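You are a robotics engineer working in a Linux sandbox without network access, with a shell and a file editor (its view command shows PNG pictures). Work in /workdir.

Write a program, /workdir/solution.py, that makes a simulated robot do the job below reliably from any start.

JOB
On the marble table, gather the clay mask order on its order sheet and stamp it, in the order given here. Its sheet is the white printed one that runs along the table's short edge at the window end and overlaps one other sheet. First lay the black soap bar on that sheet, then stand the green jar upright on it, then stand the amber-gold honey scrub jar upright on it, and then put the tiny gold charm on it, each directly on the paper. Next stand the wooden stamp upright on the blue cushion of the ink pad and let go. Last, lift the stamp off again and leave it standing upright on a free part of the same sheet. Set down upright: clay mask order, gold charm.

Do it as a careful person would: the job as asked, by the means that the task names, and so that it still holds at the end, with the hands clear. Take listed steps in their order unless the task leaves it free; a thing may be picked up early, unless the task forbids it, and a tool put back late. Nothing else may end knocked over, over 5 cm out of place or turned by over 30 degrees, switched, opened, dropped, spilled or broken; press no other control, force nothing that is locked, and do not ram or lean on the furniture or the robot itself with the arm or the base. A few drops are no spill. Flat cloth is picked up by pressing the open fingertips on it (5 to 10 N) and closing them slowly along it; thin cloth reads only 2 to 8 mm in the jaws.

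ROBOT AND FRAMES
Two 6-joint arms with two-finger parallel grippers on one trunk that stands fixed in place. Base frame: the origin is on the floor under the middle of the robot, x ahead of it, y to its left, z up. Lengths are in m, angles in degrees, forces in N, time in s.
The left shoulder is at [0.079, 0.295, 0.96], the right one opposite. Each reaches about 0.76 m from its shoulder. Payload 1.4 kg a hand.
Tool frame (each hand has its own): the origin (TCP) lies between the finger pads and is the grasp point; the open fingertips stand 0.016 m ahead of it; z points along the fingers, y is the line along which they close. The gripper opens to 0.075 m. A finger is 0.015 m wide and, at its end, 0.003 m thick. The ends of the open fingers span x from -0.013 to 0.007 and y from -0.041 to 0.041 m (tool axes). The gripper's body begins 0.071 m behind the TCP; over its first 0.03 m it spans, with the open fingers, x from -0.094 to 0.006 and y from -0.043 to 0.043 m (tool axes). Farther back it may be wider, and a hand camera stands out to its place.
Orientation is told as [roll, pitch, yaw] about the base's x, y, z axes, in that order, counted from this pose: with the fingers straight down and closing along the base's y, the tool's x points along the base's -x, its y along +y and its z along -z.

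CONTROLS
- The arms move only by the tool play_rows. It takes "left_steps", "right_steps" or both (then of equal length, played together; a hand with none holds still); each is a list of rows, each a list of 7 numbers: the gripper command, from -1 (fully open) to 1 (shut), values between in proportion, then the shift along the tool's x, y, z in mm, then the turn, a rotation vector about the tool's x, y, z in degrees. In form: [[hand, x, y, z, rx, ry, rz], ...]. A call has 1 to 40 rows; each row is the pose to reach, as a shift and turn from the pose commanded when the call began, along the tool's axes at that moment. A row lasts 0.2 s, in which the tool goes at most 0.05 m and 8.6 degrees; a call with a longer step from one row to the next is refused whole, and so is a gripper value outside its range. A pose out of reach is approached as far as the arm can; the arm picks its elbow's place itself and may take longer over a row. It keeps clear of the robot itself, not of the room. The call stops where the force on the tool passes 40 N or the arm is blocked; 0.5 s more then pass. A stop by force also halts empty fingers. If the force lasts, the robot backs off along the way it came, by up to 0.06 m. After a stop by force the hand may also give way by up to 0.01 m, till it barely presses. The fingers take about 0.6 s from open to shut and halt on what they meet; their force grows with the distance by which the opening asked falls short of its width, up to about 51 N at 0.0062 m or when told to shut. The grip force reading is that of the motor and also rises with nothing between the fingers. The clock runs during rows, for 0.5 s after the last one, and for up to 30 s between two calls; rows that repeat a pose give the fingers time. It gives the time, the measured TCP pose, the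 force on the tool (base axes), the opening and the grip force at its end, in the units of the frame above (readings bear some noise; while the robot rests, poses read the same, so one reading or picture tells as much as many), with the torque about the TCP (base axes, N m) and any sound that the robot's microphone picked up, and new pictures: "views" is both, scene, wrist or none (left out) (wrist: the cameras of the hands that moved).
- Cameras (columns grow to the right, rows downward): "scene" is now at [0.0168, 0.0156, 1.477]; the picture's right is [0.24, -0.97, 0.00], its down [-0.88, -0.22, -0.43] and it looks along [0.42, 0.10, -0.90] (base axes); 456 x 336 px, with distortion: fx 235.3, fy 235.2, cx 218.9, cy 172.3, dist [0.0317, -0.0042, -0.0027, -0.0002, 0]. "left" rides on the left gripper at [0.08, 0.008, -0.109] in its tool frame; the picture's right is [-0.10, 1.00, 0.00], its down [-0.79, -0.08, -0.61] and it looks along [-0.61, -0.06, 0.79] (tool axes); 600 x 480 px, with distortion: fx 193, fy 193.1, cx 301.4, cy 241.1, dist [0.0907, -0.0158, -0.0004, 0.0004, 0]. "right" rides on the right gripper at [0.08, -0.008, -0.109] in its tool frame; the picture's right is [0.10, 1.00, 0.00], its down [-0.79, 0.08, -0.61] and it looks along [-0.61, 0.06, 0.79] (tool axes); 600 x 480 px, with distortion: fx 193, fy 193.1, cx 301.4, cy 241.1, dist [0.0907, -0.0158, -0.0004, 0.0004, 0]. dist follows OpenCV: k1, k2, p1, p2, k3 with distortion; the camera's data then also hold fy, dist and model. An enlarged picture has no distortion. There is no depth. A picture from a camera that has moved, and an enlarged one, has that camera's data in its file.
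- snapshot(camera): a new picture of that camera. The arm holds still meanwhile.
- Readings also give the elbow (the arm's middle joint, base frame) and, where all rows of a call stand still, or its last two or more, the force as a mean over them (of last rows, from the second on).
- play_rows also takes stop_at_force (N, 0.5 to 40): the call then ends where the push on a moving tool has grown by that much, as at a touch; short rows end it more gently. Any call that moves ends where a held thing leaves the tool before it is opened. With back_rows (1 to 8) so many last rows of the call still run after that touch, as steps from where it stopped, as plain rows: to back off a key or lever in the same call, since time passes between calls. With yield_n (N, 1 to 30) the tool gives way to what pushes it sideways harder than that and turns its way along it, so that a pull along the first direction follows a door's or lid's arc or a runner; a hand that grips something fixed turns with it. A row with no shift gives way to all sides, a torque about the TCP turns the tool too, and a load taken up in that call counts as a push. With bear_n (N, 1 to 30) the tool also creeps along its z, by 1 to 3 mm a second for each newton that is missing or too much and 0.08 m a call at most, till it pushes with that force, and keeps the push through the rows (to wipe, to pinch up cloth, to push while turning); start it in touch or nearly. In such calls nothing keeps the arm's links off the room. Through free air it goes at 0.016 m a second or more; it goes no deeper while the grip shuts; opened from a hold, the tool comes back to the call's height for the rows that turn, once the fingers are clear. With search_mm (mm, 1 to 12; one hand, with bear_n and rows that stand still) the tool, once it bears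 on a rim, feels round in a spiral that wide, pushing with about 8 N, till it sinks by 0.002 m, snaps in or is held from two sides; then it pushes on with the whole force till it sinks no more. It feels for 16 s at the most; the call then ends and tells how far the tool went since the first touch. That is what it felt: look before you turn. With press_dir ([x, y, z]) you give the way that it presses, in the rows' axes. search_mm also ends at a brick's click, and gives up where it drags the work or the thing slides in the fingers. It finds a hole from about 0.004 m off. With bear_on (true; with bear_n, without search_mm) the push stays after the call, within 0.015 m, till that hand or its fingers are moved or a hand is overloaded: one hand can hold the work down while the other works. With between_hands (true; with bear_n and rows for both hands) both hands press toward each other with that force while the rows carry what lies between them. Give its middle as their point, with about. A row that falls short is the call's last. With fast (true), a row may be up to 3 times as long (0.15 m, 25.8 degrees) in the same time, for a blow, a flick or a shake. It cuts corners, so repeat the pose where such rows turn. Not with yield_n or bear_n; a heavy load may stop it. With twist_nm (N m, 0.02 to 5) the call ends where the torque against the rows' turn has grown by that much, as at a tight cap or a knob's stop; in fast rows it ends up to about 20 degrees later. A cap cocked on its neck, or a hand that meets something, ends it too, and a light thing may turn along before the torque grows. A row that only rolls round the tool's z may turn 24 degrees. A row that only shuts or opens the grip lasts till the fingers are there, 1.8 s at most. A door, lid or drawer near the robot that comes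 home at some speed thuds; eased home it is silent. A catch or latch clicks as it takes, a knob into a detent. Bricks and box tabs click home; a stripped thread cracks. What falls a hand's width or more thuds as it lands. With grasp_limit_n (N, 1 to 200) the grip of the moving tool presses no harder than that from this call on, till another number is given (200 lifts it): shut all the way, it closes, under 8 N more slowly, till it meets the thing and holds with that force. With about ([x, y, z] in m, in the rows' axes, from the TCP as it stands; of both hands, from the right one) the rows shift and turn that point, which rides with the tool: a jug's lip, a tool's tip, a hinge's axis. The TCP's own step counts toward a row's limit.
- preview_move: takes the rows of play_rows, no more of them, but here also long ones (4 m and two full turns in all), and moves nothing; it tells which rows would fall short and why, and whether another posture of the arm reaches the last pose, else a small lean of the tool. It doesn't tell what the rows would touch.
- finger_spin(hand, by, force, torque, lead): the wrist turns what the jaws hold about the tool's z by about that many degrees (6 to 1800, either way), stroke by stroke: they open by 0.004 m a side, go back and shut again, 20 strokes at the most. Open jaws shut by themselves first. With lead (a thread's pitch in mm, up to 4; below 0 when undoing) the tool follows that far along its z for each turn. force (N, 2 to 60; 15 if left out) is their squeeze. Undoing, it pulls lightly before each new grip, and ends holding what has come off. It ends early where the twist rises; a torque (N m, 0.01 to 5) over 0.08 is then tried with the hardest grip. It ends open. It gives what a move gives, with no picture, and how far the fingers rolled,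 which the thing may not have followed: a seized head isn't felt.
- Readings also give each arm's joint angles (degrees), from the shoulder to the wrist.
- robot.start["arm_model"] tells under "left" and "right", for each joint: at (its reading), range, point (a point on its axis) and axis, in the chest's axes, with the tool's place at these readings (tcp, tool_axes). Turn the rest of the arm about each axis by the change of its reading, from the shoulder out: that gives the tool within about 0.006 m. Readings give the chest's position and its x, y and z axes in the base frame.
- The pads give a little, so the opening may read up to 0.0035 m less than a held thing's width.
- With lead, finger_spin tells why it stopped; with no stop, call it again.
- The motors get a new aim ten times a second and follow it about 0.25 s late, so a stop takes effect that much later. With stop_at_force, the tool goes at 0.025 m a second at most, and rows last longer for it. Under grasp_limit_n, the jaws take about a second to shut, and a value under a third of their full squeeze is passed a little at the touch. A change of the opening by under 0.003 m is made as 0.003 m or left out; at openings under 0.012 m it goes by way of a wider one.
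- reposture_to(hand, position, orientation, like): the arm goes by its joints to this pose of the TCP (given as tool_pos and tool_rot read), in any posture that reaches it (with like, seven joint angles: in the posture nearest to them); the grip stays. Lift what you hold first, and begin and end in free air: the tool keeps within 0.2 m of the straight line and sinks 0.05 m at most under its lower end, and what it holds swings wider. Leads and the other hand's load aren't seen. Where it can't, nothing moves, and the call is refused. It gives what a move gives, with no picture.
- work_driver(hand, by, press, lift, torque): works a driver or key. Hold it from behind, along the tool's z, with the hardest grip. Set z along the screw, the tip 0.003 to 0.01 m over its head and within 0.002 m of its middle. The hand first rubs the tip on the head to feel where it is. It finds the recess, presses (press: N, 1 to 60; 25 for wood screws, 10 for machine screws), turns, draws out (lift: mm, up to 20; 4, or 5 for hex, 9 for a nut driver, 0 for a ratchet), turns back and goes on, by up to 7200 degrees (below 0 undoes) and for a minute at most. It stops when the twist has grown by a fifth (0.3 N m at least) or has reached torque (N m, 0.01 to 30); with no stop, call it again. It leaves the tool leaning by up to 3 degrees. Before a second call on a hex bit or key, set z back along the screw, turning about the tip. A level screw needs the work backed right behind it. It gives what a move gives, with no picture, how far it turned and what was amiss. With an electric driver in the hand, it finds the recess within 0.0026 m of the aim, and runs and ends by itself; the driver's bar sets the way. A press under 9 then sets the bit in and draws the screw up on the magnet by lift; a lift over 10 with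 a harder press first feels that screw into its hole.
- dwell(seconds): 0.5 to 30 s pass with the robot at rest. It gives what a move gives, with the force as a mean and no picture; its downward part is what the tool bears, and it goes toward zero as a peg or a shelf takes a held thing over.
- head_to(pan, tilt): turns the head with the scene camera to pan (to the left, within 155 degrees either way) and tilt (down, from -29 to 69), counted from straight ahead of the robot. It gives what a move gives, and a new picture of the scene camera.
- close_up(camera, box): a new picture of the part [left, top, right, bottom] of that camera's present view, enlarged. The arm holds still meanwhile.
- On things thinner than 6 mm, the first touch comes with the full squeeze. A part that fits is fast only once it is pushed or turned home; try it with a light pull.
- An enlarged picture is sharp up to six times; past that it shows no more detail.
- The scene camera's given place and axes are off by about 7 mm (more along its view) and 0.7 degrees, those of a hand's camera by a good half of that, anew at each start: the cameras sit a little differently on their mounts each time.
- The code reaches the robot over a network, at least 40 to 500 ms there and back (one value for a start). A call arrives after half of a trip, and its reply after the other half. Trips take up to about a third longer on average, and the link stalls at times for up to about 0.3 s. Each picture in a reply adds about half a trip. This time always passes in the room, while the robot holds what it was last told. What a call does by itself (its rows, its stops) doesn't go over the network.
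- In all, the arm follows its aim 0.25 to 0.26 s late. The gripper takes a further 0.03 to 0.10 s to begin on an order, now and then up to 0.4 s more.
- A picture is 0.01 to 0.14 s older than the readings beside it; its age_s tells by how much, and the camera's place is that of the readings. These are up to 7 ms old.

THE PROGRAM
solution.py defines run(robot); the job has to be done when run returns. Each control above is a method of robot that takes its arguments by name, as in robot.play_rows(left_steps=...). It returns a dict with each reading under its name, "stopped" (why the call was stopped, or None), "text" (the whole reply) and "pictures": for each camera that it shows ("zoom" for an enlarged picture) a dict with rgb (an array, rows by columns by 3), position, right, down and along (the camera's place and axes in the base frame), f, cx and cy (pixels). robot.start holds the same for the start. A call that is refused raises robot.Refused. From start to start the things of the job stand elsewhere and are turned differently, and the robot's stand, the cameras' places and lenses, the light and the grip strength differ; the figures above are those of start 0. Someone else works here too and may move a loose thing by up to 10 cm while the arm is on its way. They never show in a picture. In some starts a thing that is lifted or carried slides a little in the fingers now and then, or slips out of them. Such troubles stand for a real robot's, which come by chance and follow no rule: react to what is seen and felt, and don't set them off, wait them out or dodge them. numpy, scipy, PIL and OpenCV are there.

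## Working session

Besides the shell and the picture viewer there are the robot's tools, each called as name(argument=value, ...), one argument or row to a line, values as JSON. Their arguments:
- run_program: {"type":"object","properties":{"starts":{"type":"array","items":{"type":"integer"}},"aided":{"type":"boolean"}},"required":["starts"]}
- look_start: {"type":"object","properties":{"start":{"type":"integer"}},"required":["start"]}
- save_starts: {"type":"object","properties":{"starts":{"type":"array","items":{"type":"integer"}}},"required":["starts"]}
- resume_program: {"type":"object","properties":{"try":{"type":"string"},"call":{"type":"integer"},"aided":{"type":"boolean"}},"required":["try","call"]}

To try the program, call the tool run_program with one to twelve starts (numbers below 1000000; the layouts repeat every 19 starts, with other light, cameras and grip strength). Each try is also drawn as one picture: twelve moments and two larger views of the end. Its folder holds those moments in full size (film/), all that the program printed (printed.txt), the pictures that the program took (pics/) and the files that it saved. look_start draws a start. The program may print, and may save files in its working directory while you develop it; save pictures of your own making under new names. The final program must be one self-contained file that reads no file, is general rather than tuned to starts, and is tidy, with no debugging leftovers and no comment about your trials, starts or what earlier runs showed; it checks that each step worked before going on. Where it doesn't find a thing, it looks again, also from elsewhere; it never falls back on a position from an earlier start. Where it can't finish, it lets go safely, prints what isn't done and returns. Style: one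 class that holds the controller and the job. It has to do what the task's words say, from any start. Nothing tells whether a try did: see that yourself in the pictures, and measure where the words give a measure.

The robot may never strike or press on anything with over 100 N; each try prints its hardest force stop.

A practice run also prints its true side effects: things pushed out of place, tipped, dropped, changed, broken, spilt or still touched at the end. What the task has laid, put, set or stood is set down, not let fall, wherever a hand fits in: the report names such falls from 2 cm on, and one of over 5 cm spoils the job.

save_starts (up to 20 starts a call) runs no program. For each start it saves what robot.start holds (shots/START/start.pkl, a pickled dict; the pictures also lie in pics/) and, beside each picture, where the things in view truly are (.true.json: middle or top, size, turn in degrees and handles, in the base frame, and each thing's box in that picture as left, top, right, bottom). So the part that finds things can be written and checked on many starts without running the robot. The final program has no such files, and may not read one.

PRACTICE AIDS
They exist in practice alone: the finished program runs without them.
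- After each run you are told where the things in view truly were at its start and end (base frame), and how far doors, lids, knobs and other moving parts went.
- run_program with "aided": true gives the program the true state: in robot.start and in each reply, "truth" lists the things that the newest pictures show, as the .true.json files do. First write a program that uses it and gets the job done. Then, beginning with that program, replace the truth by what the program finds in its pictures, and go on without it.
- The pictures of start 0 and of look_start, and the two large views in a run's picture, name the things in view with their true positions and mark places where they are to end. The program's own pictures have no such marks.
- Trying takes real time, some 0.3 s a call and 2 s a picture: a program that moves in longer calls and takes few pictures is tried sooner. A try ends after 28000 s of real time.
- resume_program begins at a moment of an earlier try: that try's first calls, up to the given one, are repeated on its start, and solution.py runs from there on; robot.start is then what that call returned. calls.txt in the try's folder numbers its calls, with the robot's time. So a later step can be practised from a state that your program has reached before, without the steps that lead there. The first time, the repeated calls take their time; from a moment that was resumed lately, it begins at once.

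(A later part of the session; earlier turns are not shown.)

```bash
cd /workdir; cat src/50_plan.py src/45_hand.py
```

```text
# ---------------------------------------------------------------- choosing grips and places

# anchor: the point of the tool that comes to that height on the thing's axis; floor: least height of the
# fingertips, which at 0 rest on the table; width: of the thing between the pads; opening: of the fingers on
# their way down and up; tolerance: how far off the hand may be when it shuts.
JAR_GRIP = dict(anchor=(0, 0, 0.002), floor=0.004, width=0.053, opening=0.075, force=25, tolerance=0.006)
GRIPS = {
    "soap": Record(**{**JAR_GRIP, "width": 0.055, "floor": 0.007}, height=0.012),
    "green jar": Record(**JAR_GRIP, height=0.04),
    "amber jar": Record(**JAR_GRIP, height=0.044),
    "charm": Record(anchor=(0.002, 0, 0.014), floor=0.0, width=0.01, opening=0.032, force=10, tolerance=0.004, height=0.0),
    "stamp": Record(**{**JAR_GRIP, "width": 0.028, "opening": 0.055}, height=0.057),
}
TRUNK = Record(name="trunk", pos=np.zeros(3), rot=np.eye(3), solids=[block(0.3, 0.8, 0.8, 0.95, step=1.0)])
TRAVEL_HEIGHT = 0.11  # of the empty hand's lowest point above the table
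FAR = 0.04  # clearances beyond this aren't told apart


def balls_of(thing):
    """Points all over a thing, as balls in its frame."""
    points = np.vstack([part.at for part in thing.solids])
    points = points[np.argsort(-np.linalg.norm(points - points.mean(0), axis=1))]
    points = points[np.unique(points // 0.014, axis=0, return_index=True)[1]]
    return np.column_stack([points, np.zeros(len(points))])


def placed(balls, pos, rot):
    """Balls at one or many poses."""
    centres = balls[:, :3] @ np.swapaxes(rot, -1, -2) + pos[..., None, :]
    return np.concatenate([centres, np.broadcast_to(balls[:, 3:], centres.shape[:-1] + (1,))], -1).astype(np.float32)


def outside(thing, part, points, upright_faces_only=False):
    """How far points lie outside a part of a thing, at the least."""
    local = to_local(thing, points)
    if part.is_round:
        low, high = part.corners.min(0), part.corners.max(0)
        gaps = np.stack([np.hypot(local[..., 0], local[..., 1]) - high[0],
                         np.maximum(low[2] - local[..., 2], local[..., 2] - high[2])])
        return np.linalg.norm(np.maximum(gaps, 0), axis=0) + np.minimum(gaps.max(0), 0)
    planes = part.planes[np.abs(part.planes[:, 2]) < 0.01] if upright_faces_only else part.planes
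    return (local @ planes[:, :3].T + planes[:, 3]).max(-1)


def clearance(balls, things):
    """The least gap between each set of balls and the things."""
    gaps = np.full(balls.shape[:-1], FAR)
    for thing in things:
        corners = to_world(thing, np.vstack([part.corners for part in thing.solids]))
        low, high = corners.min(0), corners.max(0)
        near = np.ones(gaps.shape, bool)
        for axis in range(3):
            near &= np.abs(balls[..., axis] - (low + high)[axis] / 2) < (high - low)[axis] / 2 + FAR + balls[..., 3]
        close = balls[near]
        for part in thing.solids:
            gaps[near] = np.minimum(gaps[near], outside(thing, part, close[:, :3]) - close[:, 3])
    return gaps.min(-1)


def height_of(balls):
    """Height of the lowest of each set of balls above the table."""
    return (balls[..., 2] - balls[..., 3]).min(-1) - TABLE_Z


def room_on(surface, covers, points):
    """How far each set of points stays inside a surface and away from the flat things that cover it."""
    room = -outside(surface, surface.solids[0], points, True)
    for cover in covers:
        room = np.minimum(room, outside(cover, cover.solids[0], points, True))
    return room.min(-1)


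def shortfall(value, least, ample):
    """A cost that is nothing from an ample value on, ten near the least, and prohibitive below that."""
    return np.where(value < least, np.inf, 10 * np.clip((ample - value) / (ample - least), 0, 1) ** 2)


def posture_cost(arm, pos, rot):
    """Joints near their ends, an outstretched elbow and a hand turned far aside all cost."""
    joints = joints_for(arm.side, pos, rot, arm.errors)
    raised = joints_for(arm.side, pos + TRAVEL_HEIGHT * UP, rot, arm.errors)
    raised[..., 2] = joints[..., 2]
    margin = np.minimum(joint_margin(joints), joint_margin(raised))
    return (0.4 * shortfall(margin, 0.0, 0.15) + 0.2 * shortfall(joints[..., 2], 0.0, 1.2)
            + 0.6 * (joints[..., 5] + arm.errors[5]) ** 2)


def hand_cost(hand, pos, rot, obstacles):
    """The cost of the hand's nearness to things, and of its camera's nearness to the table."""
    balls = placed(hand, pos, rot)
    return (shortfall(clearance(balls, obstacles), 0.004, 0.022)
            + shortfall(height_of(balls[:, hand[:, 3] > 0]), 0.003, 0.018))


def subset(options, keep):
    return Record(**{key: values[keep] for key, values in vars(options).items()})


def cheapest(ways, count):
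    """The cheapest few possible ways at each spot."""
    order = np.lexsort([ways.cost, ways.spot])
    rank = np.arange(len(order)) - np.searchsorted(ways.spot[order], ways.spot[order])
    return subset(ways, order[(rank < count) & np.isfinite(ways.cost[order])])


def grips_on(thing, arm, obstacles, random, count=2500):
    """Tool poses that take a thing, with their costs."""
    grip, radial = GRIPS[thing.name], thing.pos - SHOULDERS[arm.side]
    tilt = np.radians(random.uniform(-15, 53, count))
    heading = np.arctan2(radial[1], radial[0]) + np.clip(random.normal(0, 0.8, count), -2, 2)
    skew, cant, along = np.zeros((3, count))
    if thing.name == "soap":
        skew, cant, along = np.clip(random.normal(0, 0.5, (3, count)), -1, 1) * [[0.28], [0.14], [0.018]]
        heading += wrap(yaw_of(thing.rot) - heading, np.pi) + skew
    rot = leaning(heading, tilt, cant)
    pos = thing.pos + grip.height * UP + along[:, None] * thing.rot[:, 0] - rot @ grip.anchor
    hand = hand_balls(grip.opening)
    pos[:, 2] += np.maximum(grip.floor - height_of(placed(hand[hand[:, 3] == 0], pos, rot)), 0)
    cost = (posture_cost(arm, pos, rot) + (tilt - 0.2) ** 2
            + (skew / 0.14) ** 2 + (cant / 0.08) ** 2 + (along / 0.014) ** 2)
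    grips = subset(Record(pos=pos, rot=rot, yaw=yaw_of(thing.rot) + skew, cost=cost), np.isfinite(cost))
    grips.cost += hand_cost(hand, grips.pos, grips.rot, obstacles)
    return subset(grips, np.isfinite(grips.cost))


def transfers(thing, arm, grips, surface, covers, obstacles, random, count=15000):
    """Ways to set a thing, taken by one of some grips, down on a surface; the cheapest few at each spot."""
    corners = surface.solids[0].corners
    spots = grid(*[np.arange(-(n // 0.012), n // 0.012 + 1) * 0.012 for n in corners.max(0)[:2]], [corners[:, 2].max()])
    spots = to_world(surface, spots)
    spots = spots[room_on(surface, covers, spots[:, None]) > 0.018]
    odds = np.exp(-(grips.cost - grips.cost.min()) / 2)
    grip, spot = random.choice(len(odds), count, p=odds / odds.sum()), random.integers(len(spots), size=count)
    spin = random.uniform(-1, 1, count) * random.choice([0.5, 2.0], count)
    swing = turn_about(2, spin)
    ways = Record(spot=spot, place=spots[spot], yaw=grips.yaw[grip] + spin, side=np.full(count, arm.side, object),
                  grip_pos=grips.pos[grip], grip_rot=grips.rot[grip], rot=swing @ grips.rot[grip],
                  pos=spots[spot] + np.einsum("nij,nj->ni", swing, grips.pos[grip] - thing.pos))
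    ways.cost = (grips.cost[grip] + posture_cost(arm, ways.pos, ways.rot) + 0.3 * spin ** 2
                 + 3 * np.linalg.norm(ways.place - thing.pos, axis=1))
    ways = subset(ways, np.isfinite(ways.cost))
    ways.balls = placed(balls_of(thing), ways.place, turn_about(2, ways.yaw))
    ways.cost += shortfall(room_on(surface, covers, ways.balls[..., :3]), 0.003, 0.022)
    ways = cheapest(ways, 20)
    hand = hand_balls(GRIPS[thing.name].opening)
    others = [other for other in obstacles if other is not surface]
    ways.cost += hand_cost(hand, ways.pos, ways.rot, obstacles) + shortfall(clearance(ways.balls, others), 0.004, 0.022)
    ways = cheapest(ways, 4)
    ways.balls = np.concatenate([ways.balls, placed(hand, ways.pos, ways.rot),
                                 placed(hand, ways.grip_pos, ways.grip_rot)], axis=1)
    return ways


def set_down_as(name, way):
    thing = thing_at(name, way.place, way.yaw)
    thing.pos = way.place.copy()
    return thing


def best_first_way(names, choices, width=16):
    """Of the ways for each of some steps, the first one of the sequence that crowds its things least."""
    plans = [Record(cost=0.0, things={}, first=None)]
    for name, ways in zip(names, choices):
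        gaps, grown = {}, []
        for plan in plans:
            others = [thing for thing in plan.things.values() if thing.name != name]
            for thing in others:
                if id(thing) not in gaps:
                    gaps[id(thing)] = clearance(ways.balls, [thing])
            gap = np.min([gaps[id(thing)] for thing in others] + [np.full(len(ways.cost), FAR)], axis=0)
            cost = plan.cost + ways.cost + np.minimum(shortfall(gap, 0.004, 0.022), 40)
            for _ in range(6):
                way = subset(ways, cost.argmin())
                grown.append(Record(cost=cost.min(), first=plan.first or way,
                                    things={**plan.things, name: set_down_as(name, way)}))
                cost[np.linalg.norm(ways.place - way.place, axis=1) < 0.02] += 1000
        plans = sorted(grown, key=lambda plan: plan.cost)[:width]
    return plans[0].first


# ---------------------------------------------------------------- the arms and hands

SHOULDERS = {"left": np.array([0.06, 0.3, 0.96]), "right": np.array([0.06, -0.3, 0.96])}
# For heading, shoulder, elbow and the three wrist joints: the axis, and the link that follows.
LINKS = ((2, (0.02, 0.0, 0.0)), (1, (0.0, 0.0, 0.264)), (1, (-0.06, 0.0, 0.245)),
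         (1, (0.0, 0.0, 0.074)), (0, (0.0, 0.0, 0.0)), (2, (0.044, 0.0, 0.1663)))
STRAIGHT_ELBOW = np.arctan2(0.06, 0.245)
JOINT_RANGES = np.radians([[-140, -85, 34, -86, -86, -116], [140, 115, 170, 86, 86, 116]])
# How far friction leaves each joint behind its command: at half a metre of reach, and per metre more.
FRICTION = np.radians([[0.09, 0.75, 0.5, 0.33, 0.35, 0.28], [0.0, 1.8, 1.0, 0.0, 0.0, 0.0]])
# What the readings miss: six joint offsets, a shift of the whole arm, a turn and a shift of the hand.
ERROR_SPREAD = np.array([0.015, 0.025, 0.025, 0.07, 0.03, 0.04] + [0.008] * 3 + [0.008] * 3 + [0.003] * 3)
ERROR_DRIFT = np.array([0.002, 0.003, 0.003, 0.005, 0.004, 0.004] + [0.001] * 3 + [0.002] * 3 + [0.0005] * 3)
FULL_OPENING = 0.075
FINGERTIP = np.array([0.0065, 0.0017, 0.0141])  # the tip of its silhouette in the tool frame, with y counted from the pad
# Sections of a finger: z, x of its back edge, thickness.
FINGER = ((0.016, -0.007, 0.003), (0.006, -0.014, 0.005), (-0.005, -0.023, 0.008), (-0.017, -0.033, 0.014),
          (-0.03, -0.046, 0.021), (-0.046, -0.094, 0.027), (-0.062, -0.094, 0.03))


def leaning(heading, tilt, cant=0.0):
    """The tool's orientation with the fingers tilted forward along a heading, and canted sideways."""
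    return turn_about(2, heading) @ turn_about(0, cant) @ turn_about(1, -tilt) @ FINGERS_DOWN


def tool_pose(side, joints, errors=np.zeros(15)):
    pos, rot = SHOULDERS[side] + errors[6:9], np.eye(3)
    for k, (axis, link) in enumerate(LINKS):
        rot = rot @ turn_about(axis, joints[..., k] + errors[k])
        pos = pos + rot @ link
    return Record(pos=pos + rot @ errors[12:], rot=rot @ turn(errors[9:12]))


def joints_for(side, pos, rot, errors=np.zeros(15)):
    """Joint readings that bring the tool to poses, or toward them with the elbow just past its range."""
    rot = rot @ turn(-errors[9:12])
    wrist = pos - rot @ (errors[12:] + LINKS[5][1]) - SHOULDERS[side] - errors[6:9]
    heading = np.arctan2(wrist[..., 1], wrist[..., 0])
    local = turn_about(2, -heading) @ rot
    pitch = np.arctan2(local[..., 0, 2], local[..., 2, 2]) % (2 * np.pi)
    out = np.hypot(wrist[..., 0], wrist[..., 1]) - LINKS[0][1][0] - LINKS[3][1][2] * np.sin(pitch)
    up = wrist[..., 2] - LINKS[3][1][2] * np.cos(pitch)
    upper, lower = np.linalg.norm([LINKS[1][1], LINKS[2][1]], axis=1)
    bend = np.arccos(np.clip((out ** 2 + up ** 2 - upper ** 2 - lower ** 2) / (2 * upper * lower), -1, 1))
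    bend = np.maximum(bend, JOINT_RANGES[0, 2] - 0.02 - STRAIGHT_ELBOW + errors[2])
    shoulder = np.arctan2(out, up) - np.arctan2(lower * np.sin(bend), upper + lower * np.cos(bend))
    elbow = bend + STRAIGHT_ELBOW
    return np.stack([heading, shoulder, elbow, pitch - shoulder - elbow, -np.arcsin(np.clip(local[..., 1, 2], -1, 1)),
                     np.arctan2(local[..., 1, 0], local[..., 1, 1])], -1) - errors[:6]


def joint_margin(joints):
    return np.minimum(joints - JOINT_RANGES[0], JOINT_RANGES[1] - joints).min(-1)


def twist_between(start, end):
    return np.concatenate([turn_between(start.rot, end.rot), end.pos - start.pos])


def error_rates(side, joints, errors):
    """How the tool turns and shifts with each of the errors; the first six are also the joints' rates."""
    pose = tool_pose(side, joints, errors)
    return np.transpose([twist_between(pose, tool_pose(side, joints, errors + 1e-5 * step)) / 1e-5
                         for step in np.eye(len(errors))])


def finger_points(opening, side):
    return np.array([(x, side * (opening / 2 + y), z) for z, back, thickness in FINGER for y in (0.0, thickness)
                     for x in np.linspace(back, 0.0065, 2 + int(-back / 0.025))])


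def hand_balls(opening):
    """The hand as balls in the tool frame: x, y, z and radius."""
    palm = grid(np.linspace(-0.094, 0.006, 5), np.linspace(-0.043, 0.043, 5), [-0.071])
    points = np.vstack([finger_points(opening, -1), finger_points(opening, 1), palm])
    camera = [(0.085, y, -0.117, 0.018) for y in (-0.008, 0.008)] + [(x, 0.0, -0.109, 0.008) for x in (0.02, 0.04, 0.06)]
    motors = [(-0.044, 0.0, -0.105, 0.035), (-0.044, 0.0, -0.165, 0.06), (0.03, 0.0, -0.17, 0.03)]
    return np.vstack([np.column_stack([points, np.zeros(len(points))]), camera, motors])


def mask_hand(view, tool, opening):
    """Mark the pixels of a hand camera's view that show the hand itself."""
    for side in (-1, 1):
        finger = finger_points(opening, side)
        for part in (finger[finger[:, 2] > -0.02], finger[finger[:, 2] < -0.01]):
            paint_hull(view.blind, project(view, to_world(tool, part)), 1)
    paint_hull(view.blind, project(view, to_world(tool, grid((-0.094, 0.008), (-0.05, 0.05), (-0.06, -0.112)))), 1)
    view.blind = cv2.dilate(view.blind, np.ones((7, 7)))


def fingertip_shift(lightness, camera):
    """Where the TCP is seen in the tool frame, from the open fingertips against a light ground, or None."""
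    zoom, seen = 4, []
    tips = np.array([FINGERTIP * [1, side, 1] + [0, side * FULL_OPENING / 2, 0] for side in (-1, 1)])
    for expected in project(camera, tips):
        window = np.dstack(np.meshgrid(*[np.arange(-30, 30, 1 / zoom)] * 2)) + expected
        patch = sample(lightness, window, cv2.INTER_CUBIC)
        dark, light = np.percentile(patch, [2, 60])
        _, labels, stats, _ = cv2.connectedComponentsWithStats((patch < (dark + light) / 2).astype(np.uint8))
        finger = np.bincount(labels[-1], minlength=2)[1:].argmax() + 1
        if light < 1.6 * dark or finger >= len(stats) or stats[finger, cv2.CC_STAT_TOP] == 0:
            return None
        row = stats[finger, cv2.CC_STAT_TOP]
        columns = np.flatnonzero(labels[min(row + zoom, len(labels) - 1)] == finger)
        if not 0 < len(columns) < 7 * zoom:
            return None
        seen.append([window[row, columns, 0].mean(), window[row, 0, 1] - 0.3])
    shift = np.zeros(3)
    for _ in range(4):
        misfit = (seen - project(camera, tips + shift)).ravel()
        rates = [(project(camera, tips + shift + 1e-5 * axis) - project(camera, tips + shift)).ravel() / 1e-5
                 for axis in np.eye(3)]
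        shift += np.linalg.lstsq(np.transpose(rates), misfit, rcond=None)[0]
    return shift if np.abs(misfit).max() < 2.0 and np.linalg.norm(shift) < 0.04 else None
```

```bash
cd /workdir; cat src/10_head.py src/20_shapes.py src/40_find.py; cat dev/dbg.py dev/x_soap.py dev/rel.py dev/brief.sh
```

```text
"""Gather the clay mask order on its order sheet, ink the stamp and stand it on the sheet.

The head camera maps the table. Each hand camera is matched against that map to learn where
its hand truly is, because the joint readings are off by degrees. Grips and set-down places
are chosen together, so that the hand and its low-hanging camera stay clear of everything.
"""
import itertools
from types import SimpleNamespace as Record

import cv2
import numpy as np
from scipy.spatial import ConvexHull
from scipy.spatial.transform import Rotation

TABLE_Z = 0.76
TABLE_SIZE = (2.2, 1.156, 0.025)
UP = np.array([0.0, 0.0, 1.0])
FINGERS_DOWN = np.diag([-1.0, 1.0, -1.0])


# ---------------------------------------------------------------- geometry

def unit(v):
    return v / np.maximum(np.linalg.norm(v, axis=-1, keepdims=True), 1e-12)


def turn(rotvec):
    return Rotation.from_rotvec(rotvec).as_matrix()


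def turn_about(axis, angle):
    """Rotation matrices about the x (0), y (1) or z (2) axis."""
    return turn(np.multiply.outer(angle, np.eye(3)[axis]))


def turn_between(start, end):
    """Rotation vector, in the base frame, that takes one orientation to another."""
    return Rotation.from_matrix(end @ start.T).as_rotvec()


def yaw_of(rot):
    return np.arctan2(rot[1, 0], rot[0, 0])


def wrap(angle, period=2 * np.pi):
    return (angle + period / 2) % period - period / 2


def grid(*axes):
    return np.stack(np.meshgrid(*axes, indexing="ij"), -1).reshape(-1, len(axes))


def on_table(xy, height=0.0):
    xy = np.asarray(xy, float)[..., :2]
    return np.concatenate([xy, np.full(xy.shape[:-1] + (1,), TABLE_Z + height)], -1)


def to_world(body, points):
    return points @ body.rot.T + body.pos


def to_local(body, points):
    return (points - body.pos) @ body.rot


def carried(motion, body):
    """A copy of a body, taken along by a rigid motion."""
    return Record(**{**vars(body), "pos": to_world(motion, body.pos), "rot": motion.rot @ body.rot})


def motion_between(start, end):
    rot = end.rot @ start.rot.T
    return Record(pos=end.pos - rot @ start.pos, rot=rot)


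# ---------------------------------------------------------------- shapes of the things

# Colours as logs of ratios to the marble: (brightness, blue over red, green over red), and their spread.
# The lids have a second shade, for when they mirror something dark.
PAINTS = {
    "marble": ((-0.05, 0.0, 0.0), (0.25, 0.09, 0.06)),
    "paper": ((0.12, 0.24, 0.07), (0.25, 0.09, 0.06)),
    "plain": ((0.0, 0.1, 0.03), (0.3, 0.22, 0.1)),
    "mat": ((-0.5, 0.0, -0.03), (0.2, 0.12, 0.06)),
    "black": ((-1.25, 0.08, 0.0), (0.4, 0.2, 0.1)),
    "band": ((0.05, 0.09, 0.05), (0.3, 0.15, 0.1)),
    "lid": ((-0.7, -0.5, -0.11), (0.4, 0.17, 0.08), (-2.0, -0.45, -0.2), (0.5, 0.3, 0.25)),
    "green": ((-0.3, 0.16, 0.22), (0.35, 0.2, 0.1)),
    "amber": ((-0.6, -0.95, -0.2), (0.35, 0.27, 0.12)),
    "label": ((-0.1, 0.22, 0.07), (0.35, 0.18, 0.08)),
    "gold": ((-0.4, -0.62, -0.14), (0.35, 0.27, 0.1)),
    "wood": ((-0.4, -0.48, -0.19), (0.3, 0.17, 0.08)),
    "blue": ((-0.6, 1.14, 0.49), (0.4, 0.35, 0.2)),
}
# Which way brightness, redness and blueness change on entering a paint from its surroundings.
CONTRASTS = {
    "paper": (0.25, 0.0, 0.97), "mat": (-1.0, 0.0, 0.0), "black": (-1.0, 0.0, 0.0),
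    "gold": (-0.4, 0.2, -0.9), "wood": (-0.4, 0.3, -0.85), "blue": (0.0, -0.3, 0.95),
}


def solid(points, paint=None, step=0.002, is_round=False):
    """A convex solid, with points along its edges and the two face normals at each."""
    hull = ConvexHull(points)
    normals = hull.equations[:, :3]
    edges = []
    for face, (corners, neighbours) in enumerate(zip(hull.simplices, hull.neighbors)):
        for k, other in enumerate(neighbours):
            if other > face and normals[face] @ normals[other] < 0.99999:
                a, b = hull.points[np.delete(corners, k)]
                count = int(np.linalg.norm(b - a) / step) + 1
                edges += [(a + (b - a) * (i + 0.5) / count, unit(b - a), normals[face], normals[other])
                          for i in range(count)]
    at, along, one, two = np.array(edges).transpose(1, 0, 2)
    corners = hull.points[hull.vertices]
    centre = corners.mean(0)
    return Record(corners=corners, planes=np.unique(hull.equations.round(6), axis=0), centre=centre,
                  radius=np.linalg.norm(corners - centre, axis=1).max(), paint=paint, is_round=is_round,
                  at=at, along=along, faces=(one, two))


def block(length, width, bottom, top, paint=None, x=0.0, y=0.0, bevel=0.0, step=0.002):
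    half = np.array([length, width, top - bottom]) / 2
    signs = grid(*[(-1, 1)] * 3)
    corners = np.vstack([signs * (half - bevel * (1 - axis)) for axis in np.eye(3)])
    return solid(corners + [x, y, (top + bottom) / 2], paint, step)


def lathed(profile, paint=None, sides=28, step=0.002):
    """A solid of revolution from (radius, height) pairs."""
    angles = np.arange(sides) * 2 * np.pi / sides
    return solid(np.array([(r * np.cos(a), r * np.sin(a), z) for r, z in profile for a in angles]), paint, step, True)


def jar_shape(height, paint):
    return Record(period=0.0, key="lid", key_height=height, solids=[
        lathed([(0.023, 0.0), (0.0243, 0.002), (0.0243, height - 0.013)], paint),
        lathed([(0.0265, height - 0.014), (0.0265, height - 0.0008)]),
        lathed([(0.026, height - 0.0007), (0.026, height - 0.0003)], "lid")])


def sheet_shape(level):
    return Record(solids=[block(0.21, 0.297, level, level + 0.0002, "paper")])


# period: the turn after which a thing looks the same (0 if round); key: the paint that gives it away.
SHAPES = {
    "table": Record(solids=[block(*TABLE_SIZE[:2], -TABLE_SIZE[2], 0.0, x=TABLE_SIZE[0] / 2, step=0.004)]),
    "order sheet": sheet_shape(0.0001),
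    "other sheet": sheet_shape(0.0007),
    "soap": Record(period=np.pi, key="black", key_height=0.02, solids=[
        block(0.08, 0.055, 0.0, 0.024, "black", bevel=0.002),
        block(0.034, 0.0556, 0.0003, 0.0243, "band", bevel=0.002)]),
    "green jar": jar_shape(0.052, "green"),
    "amber jar": jar_shape(0.056, "amber"),
    "cream jar": jar_shape(0.054, "label"),
    "charm": Record(period=0.0, key="gold", key_height=0.005, solids=[
        lathed([(0.0055, 0.0), (0.0053, 0.0015), (0.0037, 0.005)], "gold", 16, 0.001),
        lathed([(0.0038, 0.004), (0.0032, 0.0102), (0.0018, 0.012)], "gold", 16, 0.001),
        lathed([(0.003, 0.0125), (0.003, 0.019)], "open", 8)]),
    "stamp": Record(period=np.pi, key="wood", key_height=0.03, solids=[
        block(0.062, 0.029, 0.003, 0.021, "wood", bevel=0.0015),
        block(0.058, 0.025, 0.0, 0.003, "open"),
        lathed([(0.0075, 0.019), (0.0066, 0.042)], "wood", 16),
        lathed([(0.0066, 0.039), (0.0115, 0.053), (0.0142, 0.063), (0.012, 0.074), (0.004, 0.077)], "wood", 20)]),
    "ink pad": Record(period=2 * np.pi, key="blue", key_height=0.014, solids=[
        block(0.1, 0.062, 0.01, 0.014, "blue"),
        block(0.11, 0.072, 0.0, 0.007, "black", y=0.072),
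        *[block(0.11, 0.003, 0.0, 0.016, "black", y=y) for y in (-0.0345, 0.0345)],
        *[block(0.003, 0.072, 0.0, 0.016, "black", x=x) for x in (-0.0535, 0.0535)]]),
}


def thing_at(name, xy, yaw=0.0):
    return Record(name=name, solids=SHAPES[name].solids, pos=on_table(xy), rot=turn_about(2, yaw))


# ---------------------------------------------------------------- finding things in a top view

SLIDING = np.array([0, 0, 0.1, 0.01, 0.01, 0])
JARS = ("green jar", "amber jar", "cream jar")


def find_table(top):
    """The table, with its origin in the middle of the near short edge."""
    surface = cv2.GaussianBlur((top.colours[..., 0] > -0.45).astype(np.float32), (0, 0), 0.006 / top.cell)
    usable = cv2.erode(1 - top.blind, np.ones((3, 3)), iterations=int(0.02 / top.cell), borderValue=0) > 0
    rise = -np.dstack(np.gradient(surface))
    rows, columns = np.nonzero(usable & (np.linalg.norm(rise, axis=-1) > 30 * top.cell))
    points, inward = pixel_on_table(top, np.column_stack([columns, rows]))[:, :2], unit(rise[rows, columns])
    bins, width = np.arange(-1.5, 1.5, 0.005), TABLE_SIZE[1]
    options = []
    for yaw in np.radians(np.arange(-80, 80, 0.5)):
        ahead, left = turn_about(2, yaw)[:2, :2].T

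        def votes(facing, places):
            return np.convolve(np.histogram(places[inward @ facing > 0.97], bins)[0], [1, 2, 3, 2, 1], "same")

        near = votes(ahead, points @ ahead)
        right_side, left_side = votes(left, points @ left + width / 2), votes(-left, points @ left - width / 2)
        sides = np.max([np.roll(right_side, wider) + np.roll(left_side, -wider) - abs(wider)
                        for wider in range(-5, 6)], axis=0)
        origin = ahead * (bins[near.argmax()] + 0.015) + left * (bins[sides.argmax()] + 0.0025)
        options.append((near.max() + 0.5 * sides.max(), yaw, origin))
    _, yaw, origin = max(options, key=lambda option: option[0])
    return thing_at("table", origin, yaw)


def table_margin(table, points):
    """How far points lie inside the table's edges."""
    local = to_local(table, points)
    return np.minimum(local[..., 0], TABLE_SIZE[1] / 2 - np.abs(local[..., 1]))


def find_sheet(name, top, table, paper, marble, yaws, depths):
    """The sheet that best covers paper and is fringed by marble, some way in from the table's near edge."""
    cell, options = 0.003, []
    xs, ys = np.arange(depths[0] - 0.2, depths[1] + 0.2, cell), np.arange(-0.7, 0.7, cell)
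    places = to_world(table, grid(xs, ys, [0.0])).reshape(len(xs), len(ys), 3)
    paper, marble = (sample(mask.astype(np.float32), project(top, places)) for mask in (paper, marble))
    allowed = ((xs > depths[0]) & (xs < depths[1]))[:, None]
    for yaw in np.radians(yaws):
        inside = np.zeros((135, 135), np.float32)
        paint_hull(inside, (SHAPES[name].solids[0].corners @ turn_about(2, yaw).T)[:, 1::-1] / cell + 67, 1.0)
        fringe = cv2.dilate(inside, np.ones((5, 5))) - inside
        scores = allowed * (cv2.filter2D(paper - 4 * marble, -1, inside / inside.sum())
                            + cv2.filter2D(marble, -1, fringe / fringe.sum()))
        best = np.unravel_index(scores.argmax(), scores.shape)
        options.append((scores[best], places[best], yaw))
    score, place, yaw = max(options, key=lambda option: option[0])
    return thing_at(name, place, yaw_of(table.rot) + yaw) if score > 0.5 else None


def silhouette(view, things, grow=0):
    mask = np.zeros(view.blind.shape, np.uint8)
    for thing in things:
        for part in thing.solids:
            paint_hull(mask, project(view, to_world(thing, part.corners)), 1)
    return cv2.dilate(mask, np.ones((2 * grow + 1,) * 2, np.uint8))


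def find_sheets(top, table):
    """The order sheet, which runs along the near edge, and the sheet that overlaps it."""
    paper, marble = likeness(top, "paper"), likeness(top, "marble")
    paper, marble = paper > np.maximum(marble, 0.5), marble > np.maximum(paper, 0.5)
    order = find_sheet("order sheet", top, table, paper, marble, np.arange(-24, 25, 1.0), (0.1, 0.3))
    if order is None:
        return None
    rest = paper & (silhouette(top, [order]) == 0)
    other = find_sheet("other sheet", top, table, rest, marble, np.arange(60, 121, 1.0), (0.2, 0.5))
    return None if other is None else [order, other]


def find_mat(top, table):
    """The placemat, a landmark for the hand cameras: the largest patch of its colour on the table."""
    size = int(0.012 / top.cell)
    mask = cv2.morphologyEx((likeness(top, "mat") > 0.4).astype(np.uint8), cv2.MORPH_OPEN, np.ones((size, size)))
    contours = cv2.findContours(mask, cv2.RETR_EXTERNAL, cv2.CHAIN_APPROX_NONE)[0]
    for contour in sorted(contours, key=cv2.contourArea, reverse=True):
        rim = pixel_on_table(top, cv2.approxPolyDP(cv2.convexHull(contour), 1.0, True)[:, 0], 0.002)
        if cv2.contourArea(contour) * top.cell ** 2 > 0.03 and table_margin(table, rim).min() > 0.03:
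            middle = on_table(rim.mean(0))
            part = solid(np.vstack([rim - 0.0005 * UP, rim + 0.0005 * UP]) - middle, "mat")
            mat = Record(name="placemat", solids=[part], pos=middle, rot=np.eye(3))
            line = outline(top, [mat], 2.0)
            offsets, seen = edge_offsets(top, line, 4)
            pixels, normals = (line.pixels + offsets[:, None] * line.normals)[seen], line.normals[seen]
            part.at = to_local(mat, pixel_on_table(top, pixels, 0.002))
            outward = unit(pixel_on_table(top, pixels + normals) - pixel_on_table(top, pixels))
            part.along, part.faces = np.cross(outward, UP), (UP + 0.001 * outward, 0.001 * outward - UP)
            return mat
    return None


def match_paints(top, thing, taken, shift):
    """Slide a thing by up to some pixels to where the picture best shows its paints; gives the score."""
    parts = sorted(thing.solids, key=lambda part: -np.linalg.norm(to_world(thing, part.centre) - top.pos))
    hulls = [project(top, to_world(thing, part.corners)) for part in parts]
    low = np.floor(np.vstack(hulls).min(0)).astype(int) - 6
    size = np.ceil(np.vstack(hulls).max(0)).astype(int) + 7 - low
    paints = ["plain"] + sorted({part.paint for part in parts if part.paint in PAINTS})
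    labels = np.full(size[::-1], 255, np.uint8)
    for part, hull in zip(parts, hulls):
        paint_hull(labels, hull - low, paints.index(part.paint) if part.paint in PAINTS else 254)
    near, far = (cv2.dilate((labels != 255).astype(np.uint8), np.ones((n, n))) for n in (5, 11))
    labels[far > near] = 0
    window = np.dstack(np.meshgrid(*[np.arange(a - shift, a + n + shift) for a, n in zip(low, size)]))
    scores, count = 1.0, 0
    for k, paint in enumerate(paints):
        stencil = (labels == k).astype(np.float32)
        if stencil.sum() > 8:
            seen = sample(likeness(top, paint).astype(np.float32), window, cv2.INTER_NEAREST)
            if paint == "plain":
                seen = np.maximum(seen, 0.7 * sample(taken, window, cv2.INTER_NEAREST), dtype=np.float32)
            scores = scores * np.maximum(cv2.matchTemplate(seen, stencil, cv2.TM_CCORR) / stencil.sum(), 0)
            count += 1
    row, column = np.unravel_index(scores.argmax(), scores.shape)
    pixel = project(top, thing.pos)
    thing.pos = thing.pos + pixel_on_table(top, pixel + [column - shift, row - shift]) - pixel_on_table(top, pixel)
    return scores[row, column] ** (1 / count)


def find_thing(name, top, table, others, expected=None):
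    """A thing standing on the table, where it is expected or else away from the other things, or None."""
    shape, small = SHAPES[name], name == "charm"
    taken = silhouette(top, others, 1)
    hints = cv2.GaussianBlur((likeness(top, shape.key) * (1 - taken)).astype(np.float32), (0, 0),
                             (0.002 if small else 0.005) / top.cell)
    if small:
        hints *= cv2.blur(likeness(top, "plain").astype(np.float32), (int(0.035 / top.cell),) * 2) > 0.5
    rows, columns = np.nonzero((hints > 0.25) & (hints == cv2.dilate(hints, np.ones((int(0.04 / top.cell),) * 2))))
    seeds = pixel_on_table(top, np.column_stack([columns, rows]), shape.key_height)
    usable = (table_margin(table, seeds) > 0.003) & (np.linalg.norm(seeds[:, :2], axis=1) < 1.0)
    options = []
    for seed in seeds[usable][np.argsort(-hints[rows, columns][usable])[:12]]:
        for yaw in np.arange(0, max(shape.period, 0.1), np.radians(10)):
            thing = thing_at(name, seed, yaw)
            thing.score = match_paints(top, thing, taken, int((0.006 if small else 0.04) / top.cell))
            free = not sample(taken, project(top, thing.pos + shape.key_height * UP)[None, None], cv2.INTER_NEAREST)
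            if free and table_margin(table, thing.pos) > 0:
                options.append(thing)
    if expected is not None:
        thing = Record(**vars(expected))
        thing.score = 1.3 * match_paints(top, thing, taken, int(0.005 / top.cell))
        options.append(thing)
    for thing in sorted(options, key=lambda thing: -thing.score):
        rivals = [thing_at(other, thing.pos) for other in JARS if name in JARS and other != name]
        if thing.score > max([0.45] + [match_paints(top, rival, taken, int(0.005 / top.cell)) for rival in rivals]):
            return thing
    return None


def find_clutter(top, table, known):
    """Boxes around whatever else is on the table and doesn't look like marble or paper."""
    cells = np.dstack(np.meshgrid(*[np.arange(n) for n in top.blind.shape[::-1]]))
    places = pixel_on_table(top, cells)
    odd = (top.colours[..., 1] < -0.3) | (top.colours[..., 1] > 0.6) | (top.colours[..., 0] < -0.8)
    odd &= (table_margin(table, places) > 0.012) & (np.linalg.norm(places[..., :2], axis=-1) < 1.05)
    odd &= (top.blind == 0) & (silhouette(top, known, int(0.01 / top.cell)) == 0)
    odd = cv2.morphologyEx(odd.astype(np.uint8), cv2.MORPH_OPEN, np.ones((int(0.012 / top.cell),) * 2))
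    clutter = []
    for contour in cv2.findContours(odd, cv2.RETR_EXTERNAL, cv2.CHAIN_APPROX_NONE)[0]:
        rim = pixel_on_table(top, contour[:, 0])
        middle = on_table(rim.mean(0))
        clutter.append(Record(name="clutter", pos=middle, rot=np.eye(3),
                              solids=[solid(np.vstack([rim, rim + 0.05 * UP]) - middle, step=1.0)]))
    return clutter
import sys
SHOTS=False
class Debug(MaskOrder):
    lines=[]
    def say(s,*a): s.lines.append(f"[{getattr(s.robot,'i',len(s.robot.log)-1)}] "+' '.join(str(x) for x in a))
    def note(s,tag,arm,x,name):
        R=s.reading;d=arm and arm.side
        if tag=='plan':
            z=x.grip_rot[:,2];s.say('PLAN',name,d,'cost',round(float(x.cost),1),'tilt',round(np.degrees(np.arccos(-z[2]))),'to',x.place[:2]*1000)
        elif tag=='map':
            s.say('MAP',' '.join(f"{k[:5]}({1000*t.pos[0]:.0f},{1000*t.pos[1]:.0f} {t.score:.2f} {x.support[k]:.1f})" for k,t in s.things.items()),f"sheet {x.support['order sheet']:.1f}")
        elif tag=='search':
            s.say(' search',name and (name.name,name.pos*1000,round(float(name.score),2)))
        elif tag=='look':
            s.say(' look',round(x.share,2),np.degrees(x.twist[:3]).round(1),(x.twist[3:]*1000).round(1),' '.join(f"{k[:5]} {v:.1f}/{x.points[k]}" for k,v in x.support.items() if x.points[k]),((x.things[name].pos-s.things[name].pos)[:2]*1000).round(1) if name in s.things else '')
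        elif tag=='text': s.say(' ',x)
        else:
            s.say(' ',tag,name,((s.tool(arm).pos-x)*1000).round(1),'F',R[d+'_force'],'w',R[d+'_opening'],R[d+'_grip_force'])
            if SHOTS and tag in('at','grip','down','open'): s.robot.close_up(camera=d,box=[200,160,400,320])
def run(robot):
    robot=Recorder(robot);J=Debug(robot)
    try: J.run()
    except Exception: traceback.print_exc(file=sys.stdout)
    robot.save();open('notes.txt','w').write('\n'.join(J.lines)+'\n')
VARIANTS=[(0.02,0.008),(0.014,0.014),(0.02,None)]
CYCLES=18
class Debug(Debug):
    def true(s,n='soap bar'):
        t=[t for t in s.reading['truth'] if t['name']==n][0];return np.array(t['centre']),t.get('yaw'),t.get('tilt'),np.array(t.get('own_corners',0))
    def st(s):
        b=s.true();return f"{b[0][2]*1000-772:.0f}/{min(b[2],180-b[2])}"
    def variant(s,v,arm,pos,rot):
        s.descend(arm,pos,rot,[0.016,0.008]);a=s.st()
        s.set_opening(arm,0.0,grasp_limit_n=1);a+=' '+s.st();p0=s.true()[0]
        down=-UP-0.45*rot[:,2]*[1,1,0]
        s.follow(arm,joints_for(arm.side,np.array([pos,pos+v[0]*down]),rot,arm.errors),0.004)
        a+=' '+s.st()+f" f{(s.true()[0]-p0)@unit(rot[:,2]*[1,1,0])*1000:.0f} F{s.reading[arm.side+'_force'][2]:.0f}"
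        if v[1] is None: arm.target=s.read_joints(arm.side);s.set_opening(arm,0.0)
        elif v[1]<v[0]: s.play(arm,[joints_for(arm.side,pos+v[1]*down,rot,arm.errors)+0*arm.target]*3) if False else s.ease(arm,v[1]/v[0])
        before=s.true();a+=' '+s.st()
        s.set_opening(arm,s.reading[arm.side+'_opening']+0.005)
        after=s.true()
        arm.target=s.read_joints(arm.side);s.set_opening(arm,0.075)
        return a,before,after
    def ease(s,arm,share):
        q=s.read_joints(arm.side);arm.target=q+share*(arm.target-q);s.set_opening(arm,0.0)
    def work(s):
        s.clear_hands();s.map_things(s.find_workplace())
        s.calibrate(s.arms[1]);s.arms=s.arms[1:];arm=s.arms[0];rng=np.random.default_rng(int(s.things['soap'].pos[0]*1e6));out={v:[] for v in VARIANTS}
        for n in range(CYCLES):
          v=VARIANTS[(n+int(s.table.pos[0]*1e5))%len(VARIANTS)]
          try:
            if n==0: first=s.plan(STEPS[:1])
            so=s.things.pop('soap');g=grips_on(so,arm,s.obstacles(s.things),s.random,800);s.things['soap']=so;g=subset(g,np.argsort(g.cost)[rng.integers(min(30,len(g.cost)))])
            d=wrap(first.yaw+rng.normal(0,0.15)-g.yaw,np.pi)
            way=first if n==0 else Record(grip_pos=g.pos,grip_rot=g.rot,yaw=g.yaw+d,rot=turn_about(2,d)@g.rot)
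            s.approach(arm,'soap',way,True)
            s.grasp(arm,'soap',way);rot=way.rot
            pos=first.place+np.append(rng.uniform(-0.012,0.012,2),0)-rot@arm.held.pos
            s.carry(arm,pos,rot);s.look(arm)
            sheet=s.true('clay mask order sheet')[3];held=arm.held;arm.held=None
            a,before,after=s.variant(v,arm,pos,rot)
            th=carried(s.tool(arm),held);th.pos[2]=TABLE_Z;th.rot=turn_about(2,yaw_of(th.rot));s.things['soap']=th
            d=np.linalg.norm((after[0]-before[0])[:2])*1000;last=s.true();d2=np.linalg.norm((after[0]-last[0])[:2])*1000;ds=np.abs(s.true('clay mask order sheet')[3]-sheet).max()*1000
            out[v].append(a+f">{d:.0f}"+(f"+{d2:.0f}" if d2>2 else '')+(f"T{last[2]}" if abs(last[2]-before[2])>10 else '')+(f"s{ds:.0f}" if ds>2 else ''))
            if 20<last[2]<160: break
            if d+d2>5 or ds>3: s.clear_hands();s.map_things(s.head_top_view(s.picture('scene')))
          except RuntimeError as e: print(e);s.clear_hands();s.map_things(s.head_top_view(s.picture('scene')))
          except Exception as e: print(repr(e));break
        for v in out: print(v,' | '.join(out[v]))
        s.done=list(STEPS)
def run(robot):
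    J=Debug(Recorder(robot));J.run()
"state of the held thing just before each release, and after"
exec(open('/workdir/dev/lib.py').read())
np.set_printoptions(precision=1)
want=sys.argv[1]
for run in sys.argv[2:]:
    log=pickle.load(open(f'/workdir/runs/{run}/log.pkl','rb'));J=MaskOrder.__new__(MaskOrder);J.reading=log[0][2];was=False;prev=None
    for i,(n,kw,r) in enumerate(log):
        J.reading={**J.reading,**r}
        if n!='play_rows': continue
        s='left' if 'left_steps' in kw else 'right';shut=kw[s+'_steps'][-1][0]>0.99;tool=J.read_tool(s)
        T=[t for t in r['truth'] if t['name'] in TRUE and 'tilt' in t and 'sheet' not in t['name']]
        if shut: prev=(tool,T,r[s+'_force'],[t for t in r['truth'] if t['name']=='clay mask order sheet'])
        elif was and prev[1]:
            t=min(prev[1],key=lambda t:np.linalg.norm(t['centre']-prev[0].pos))
            u=[x for x in T if x['name']==t['name']]
            if want in t['name'] and u:
                u=u[0];z=prev[0].rot[:,2];sh=prev[3] and prev[3][0]
                loc=''
                if sh:
                    c=np.array(sh['own_corners']);loc=(np.array([(t['centre']-c[2])@unit(c[3]-c[2]),(t['centre']-c[2])@unit(c[1]-c[2])])*1000).round()
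                print(run,i,s[0],'z',t['centre'][2],'tilt',t['tilt'],'-> d',(np.array(u['centre'])-t['centre'])*1000,'dyaw',round(wrap(u['yaw']-t['yaw'],360)),'tilt',u['tilt'],'| lean',round(np.degrees(np.arccos(-z[2]))),'zdir',z[:2].round(2).tolist(),'on sheet',loc)
        was=shut
for r in "$@"; do echo "== $r"; cat runs/$r/printed.txt | head -20; grep -v -e look -e touch -e MAP runs/$r/notes.txt | sed 's/ F \[[^]]*\]//' | cut -c1-110 | awk '/PLAN/{printf "\n%s |",$0;next}{ $1=""; printf "%s;",$0}' | sed 's/  */ /g; s/ green jar \[/[/g; s/ amber jar \[/[/g; s/ soap \[/[/g; s/ charm \[/[/g; s/ stamp \[/[/g'; echo; done
```

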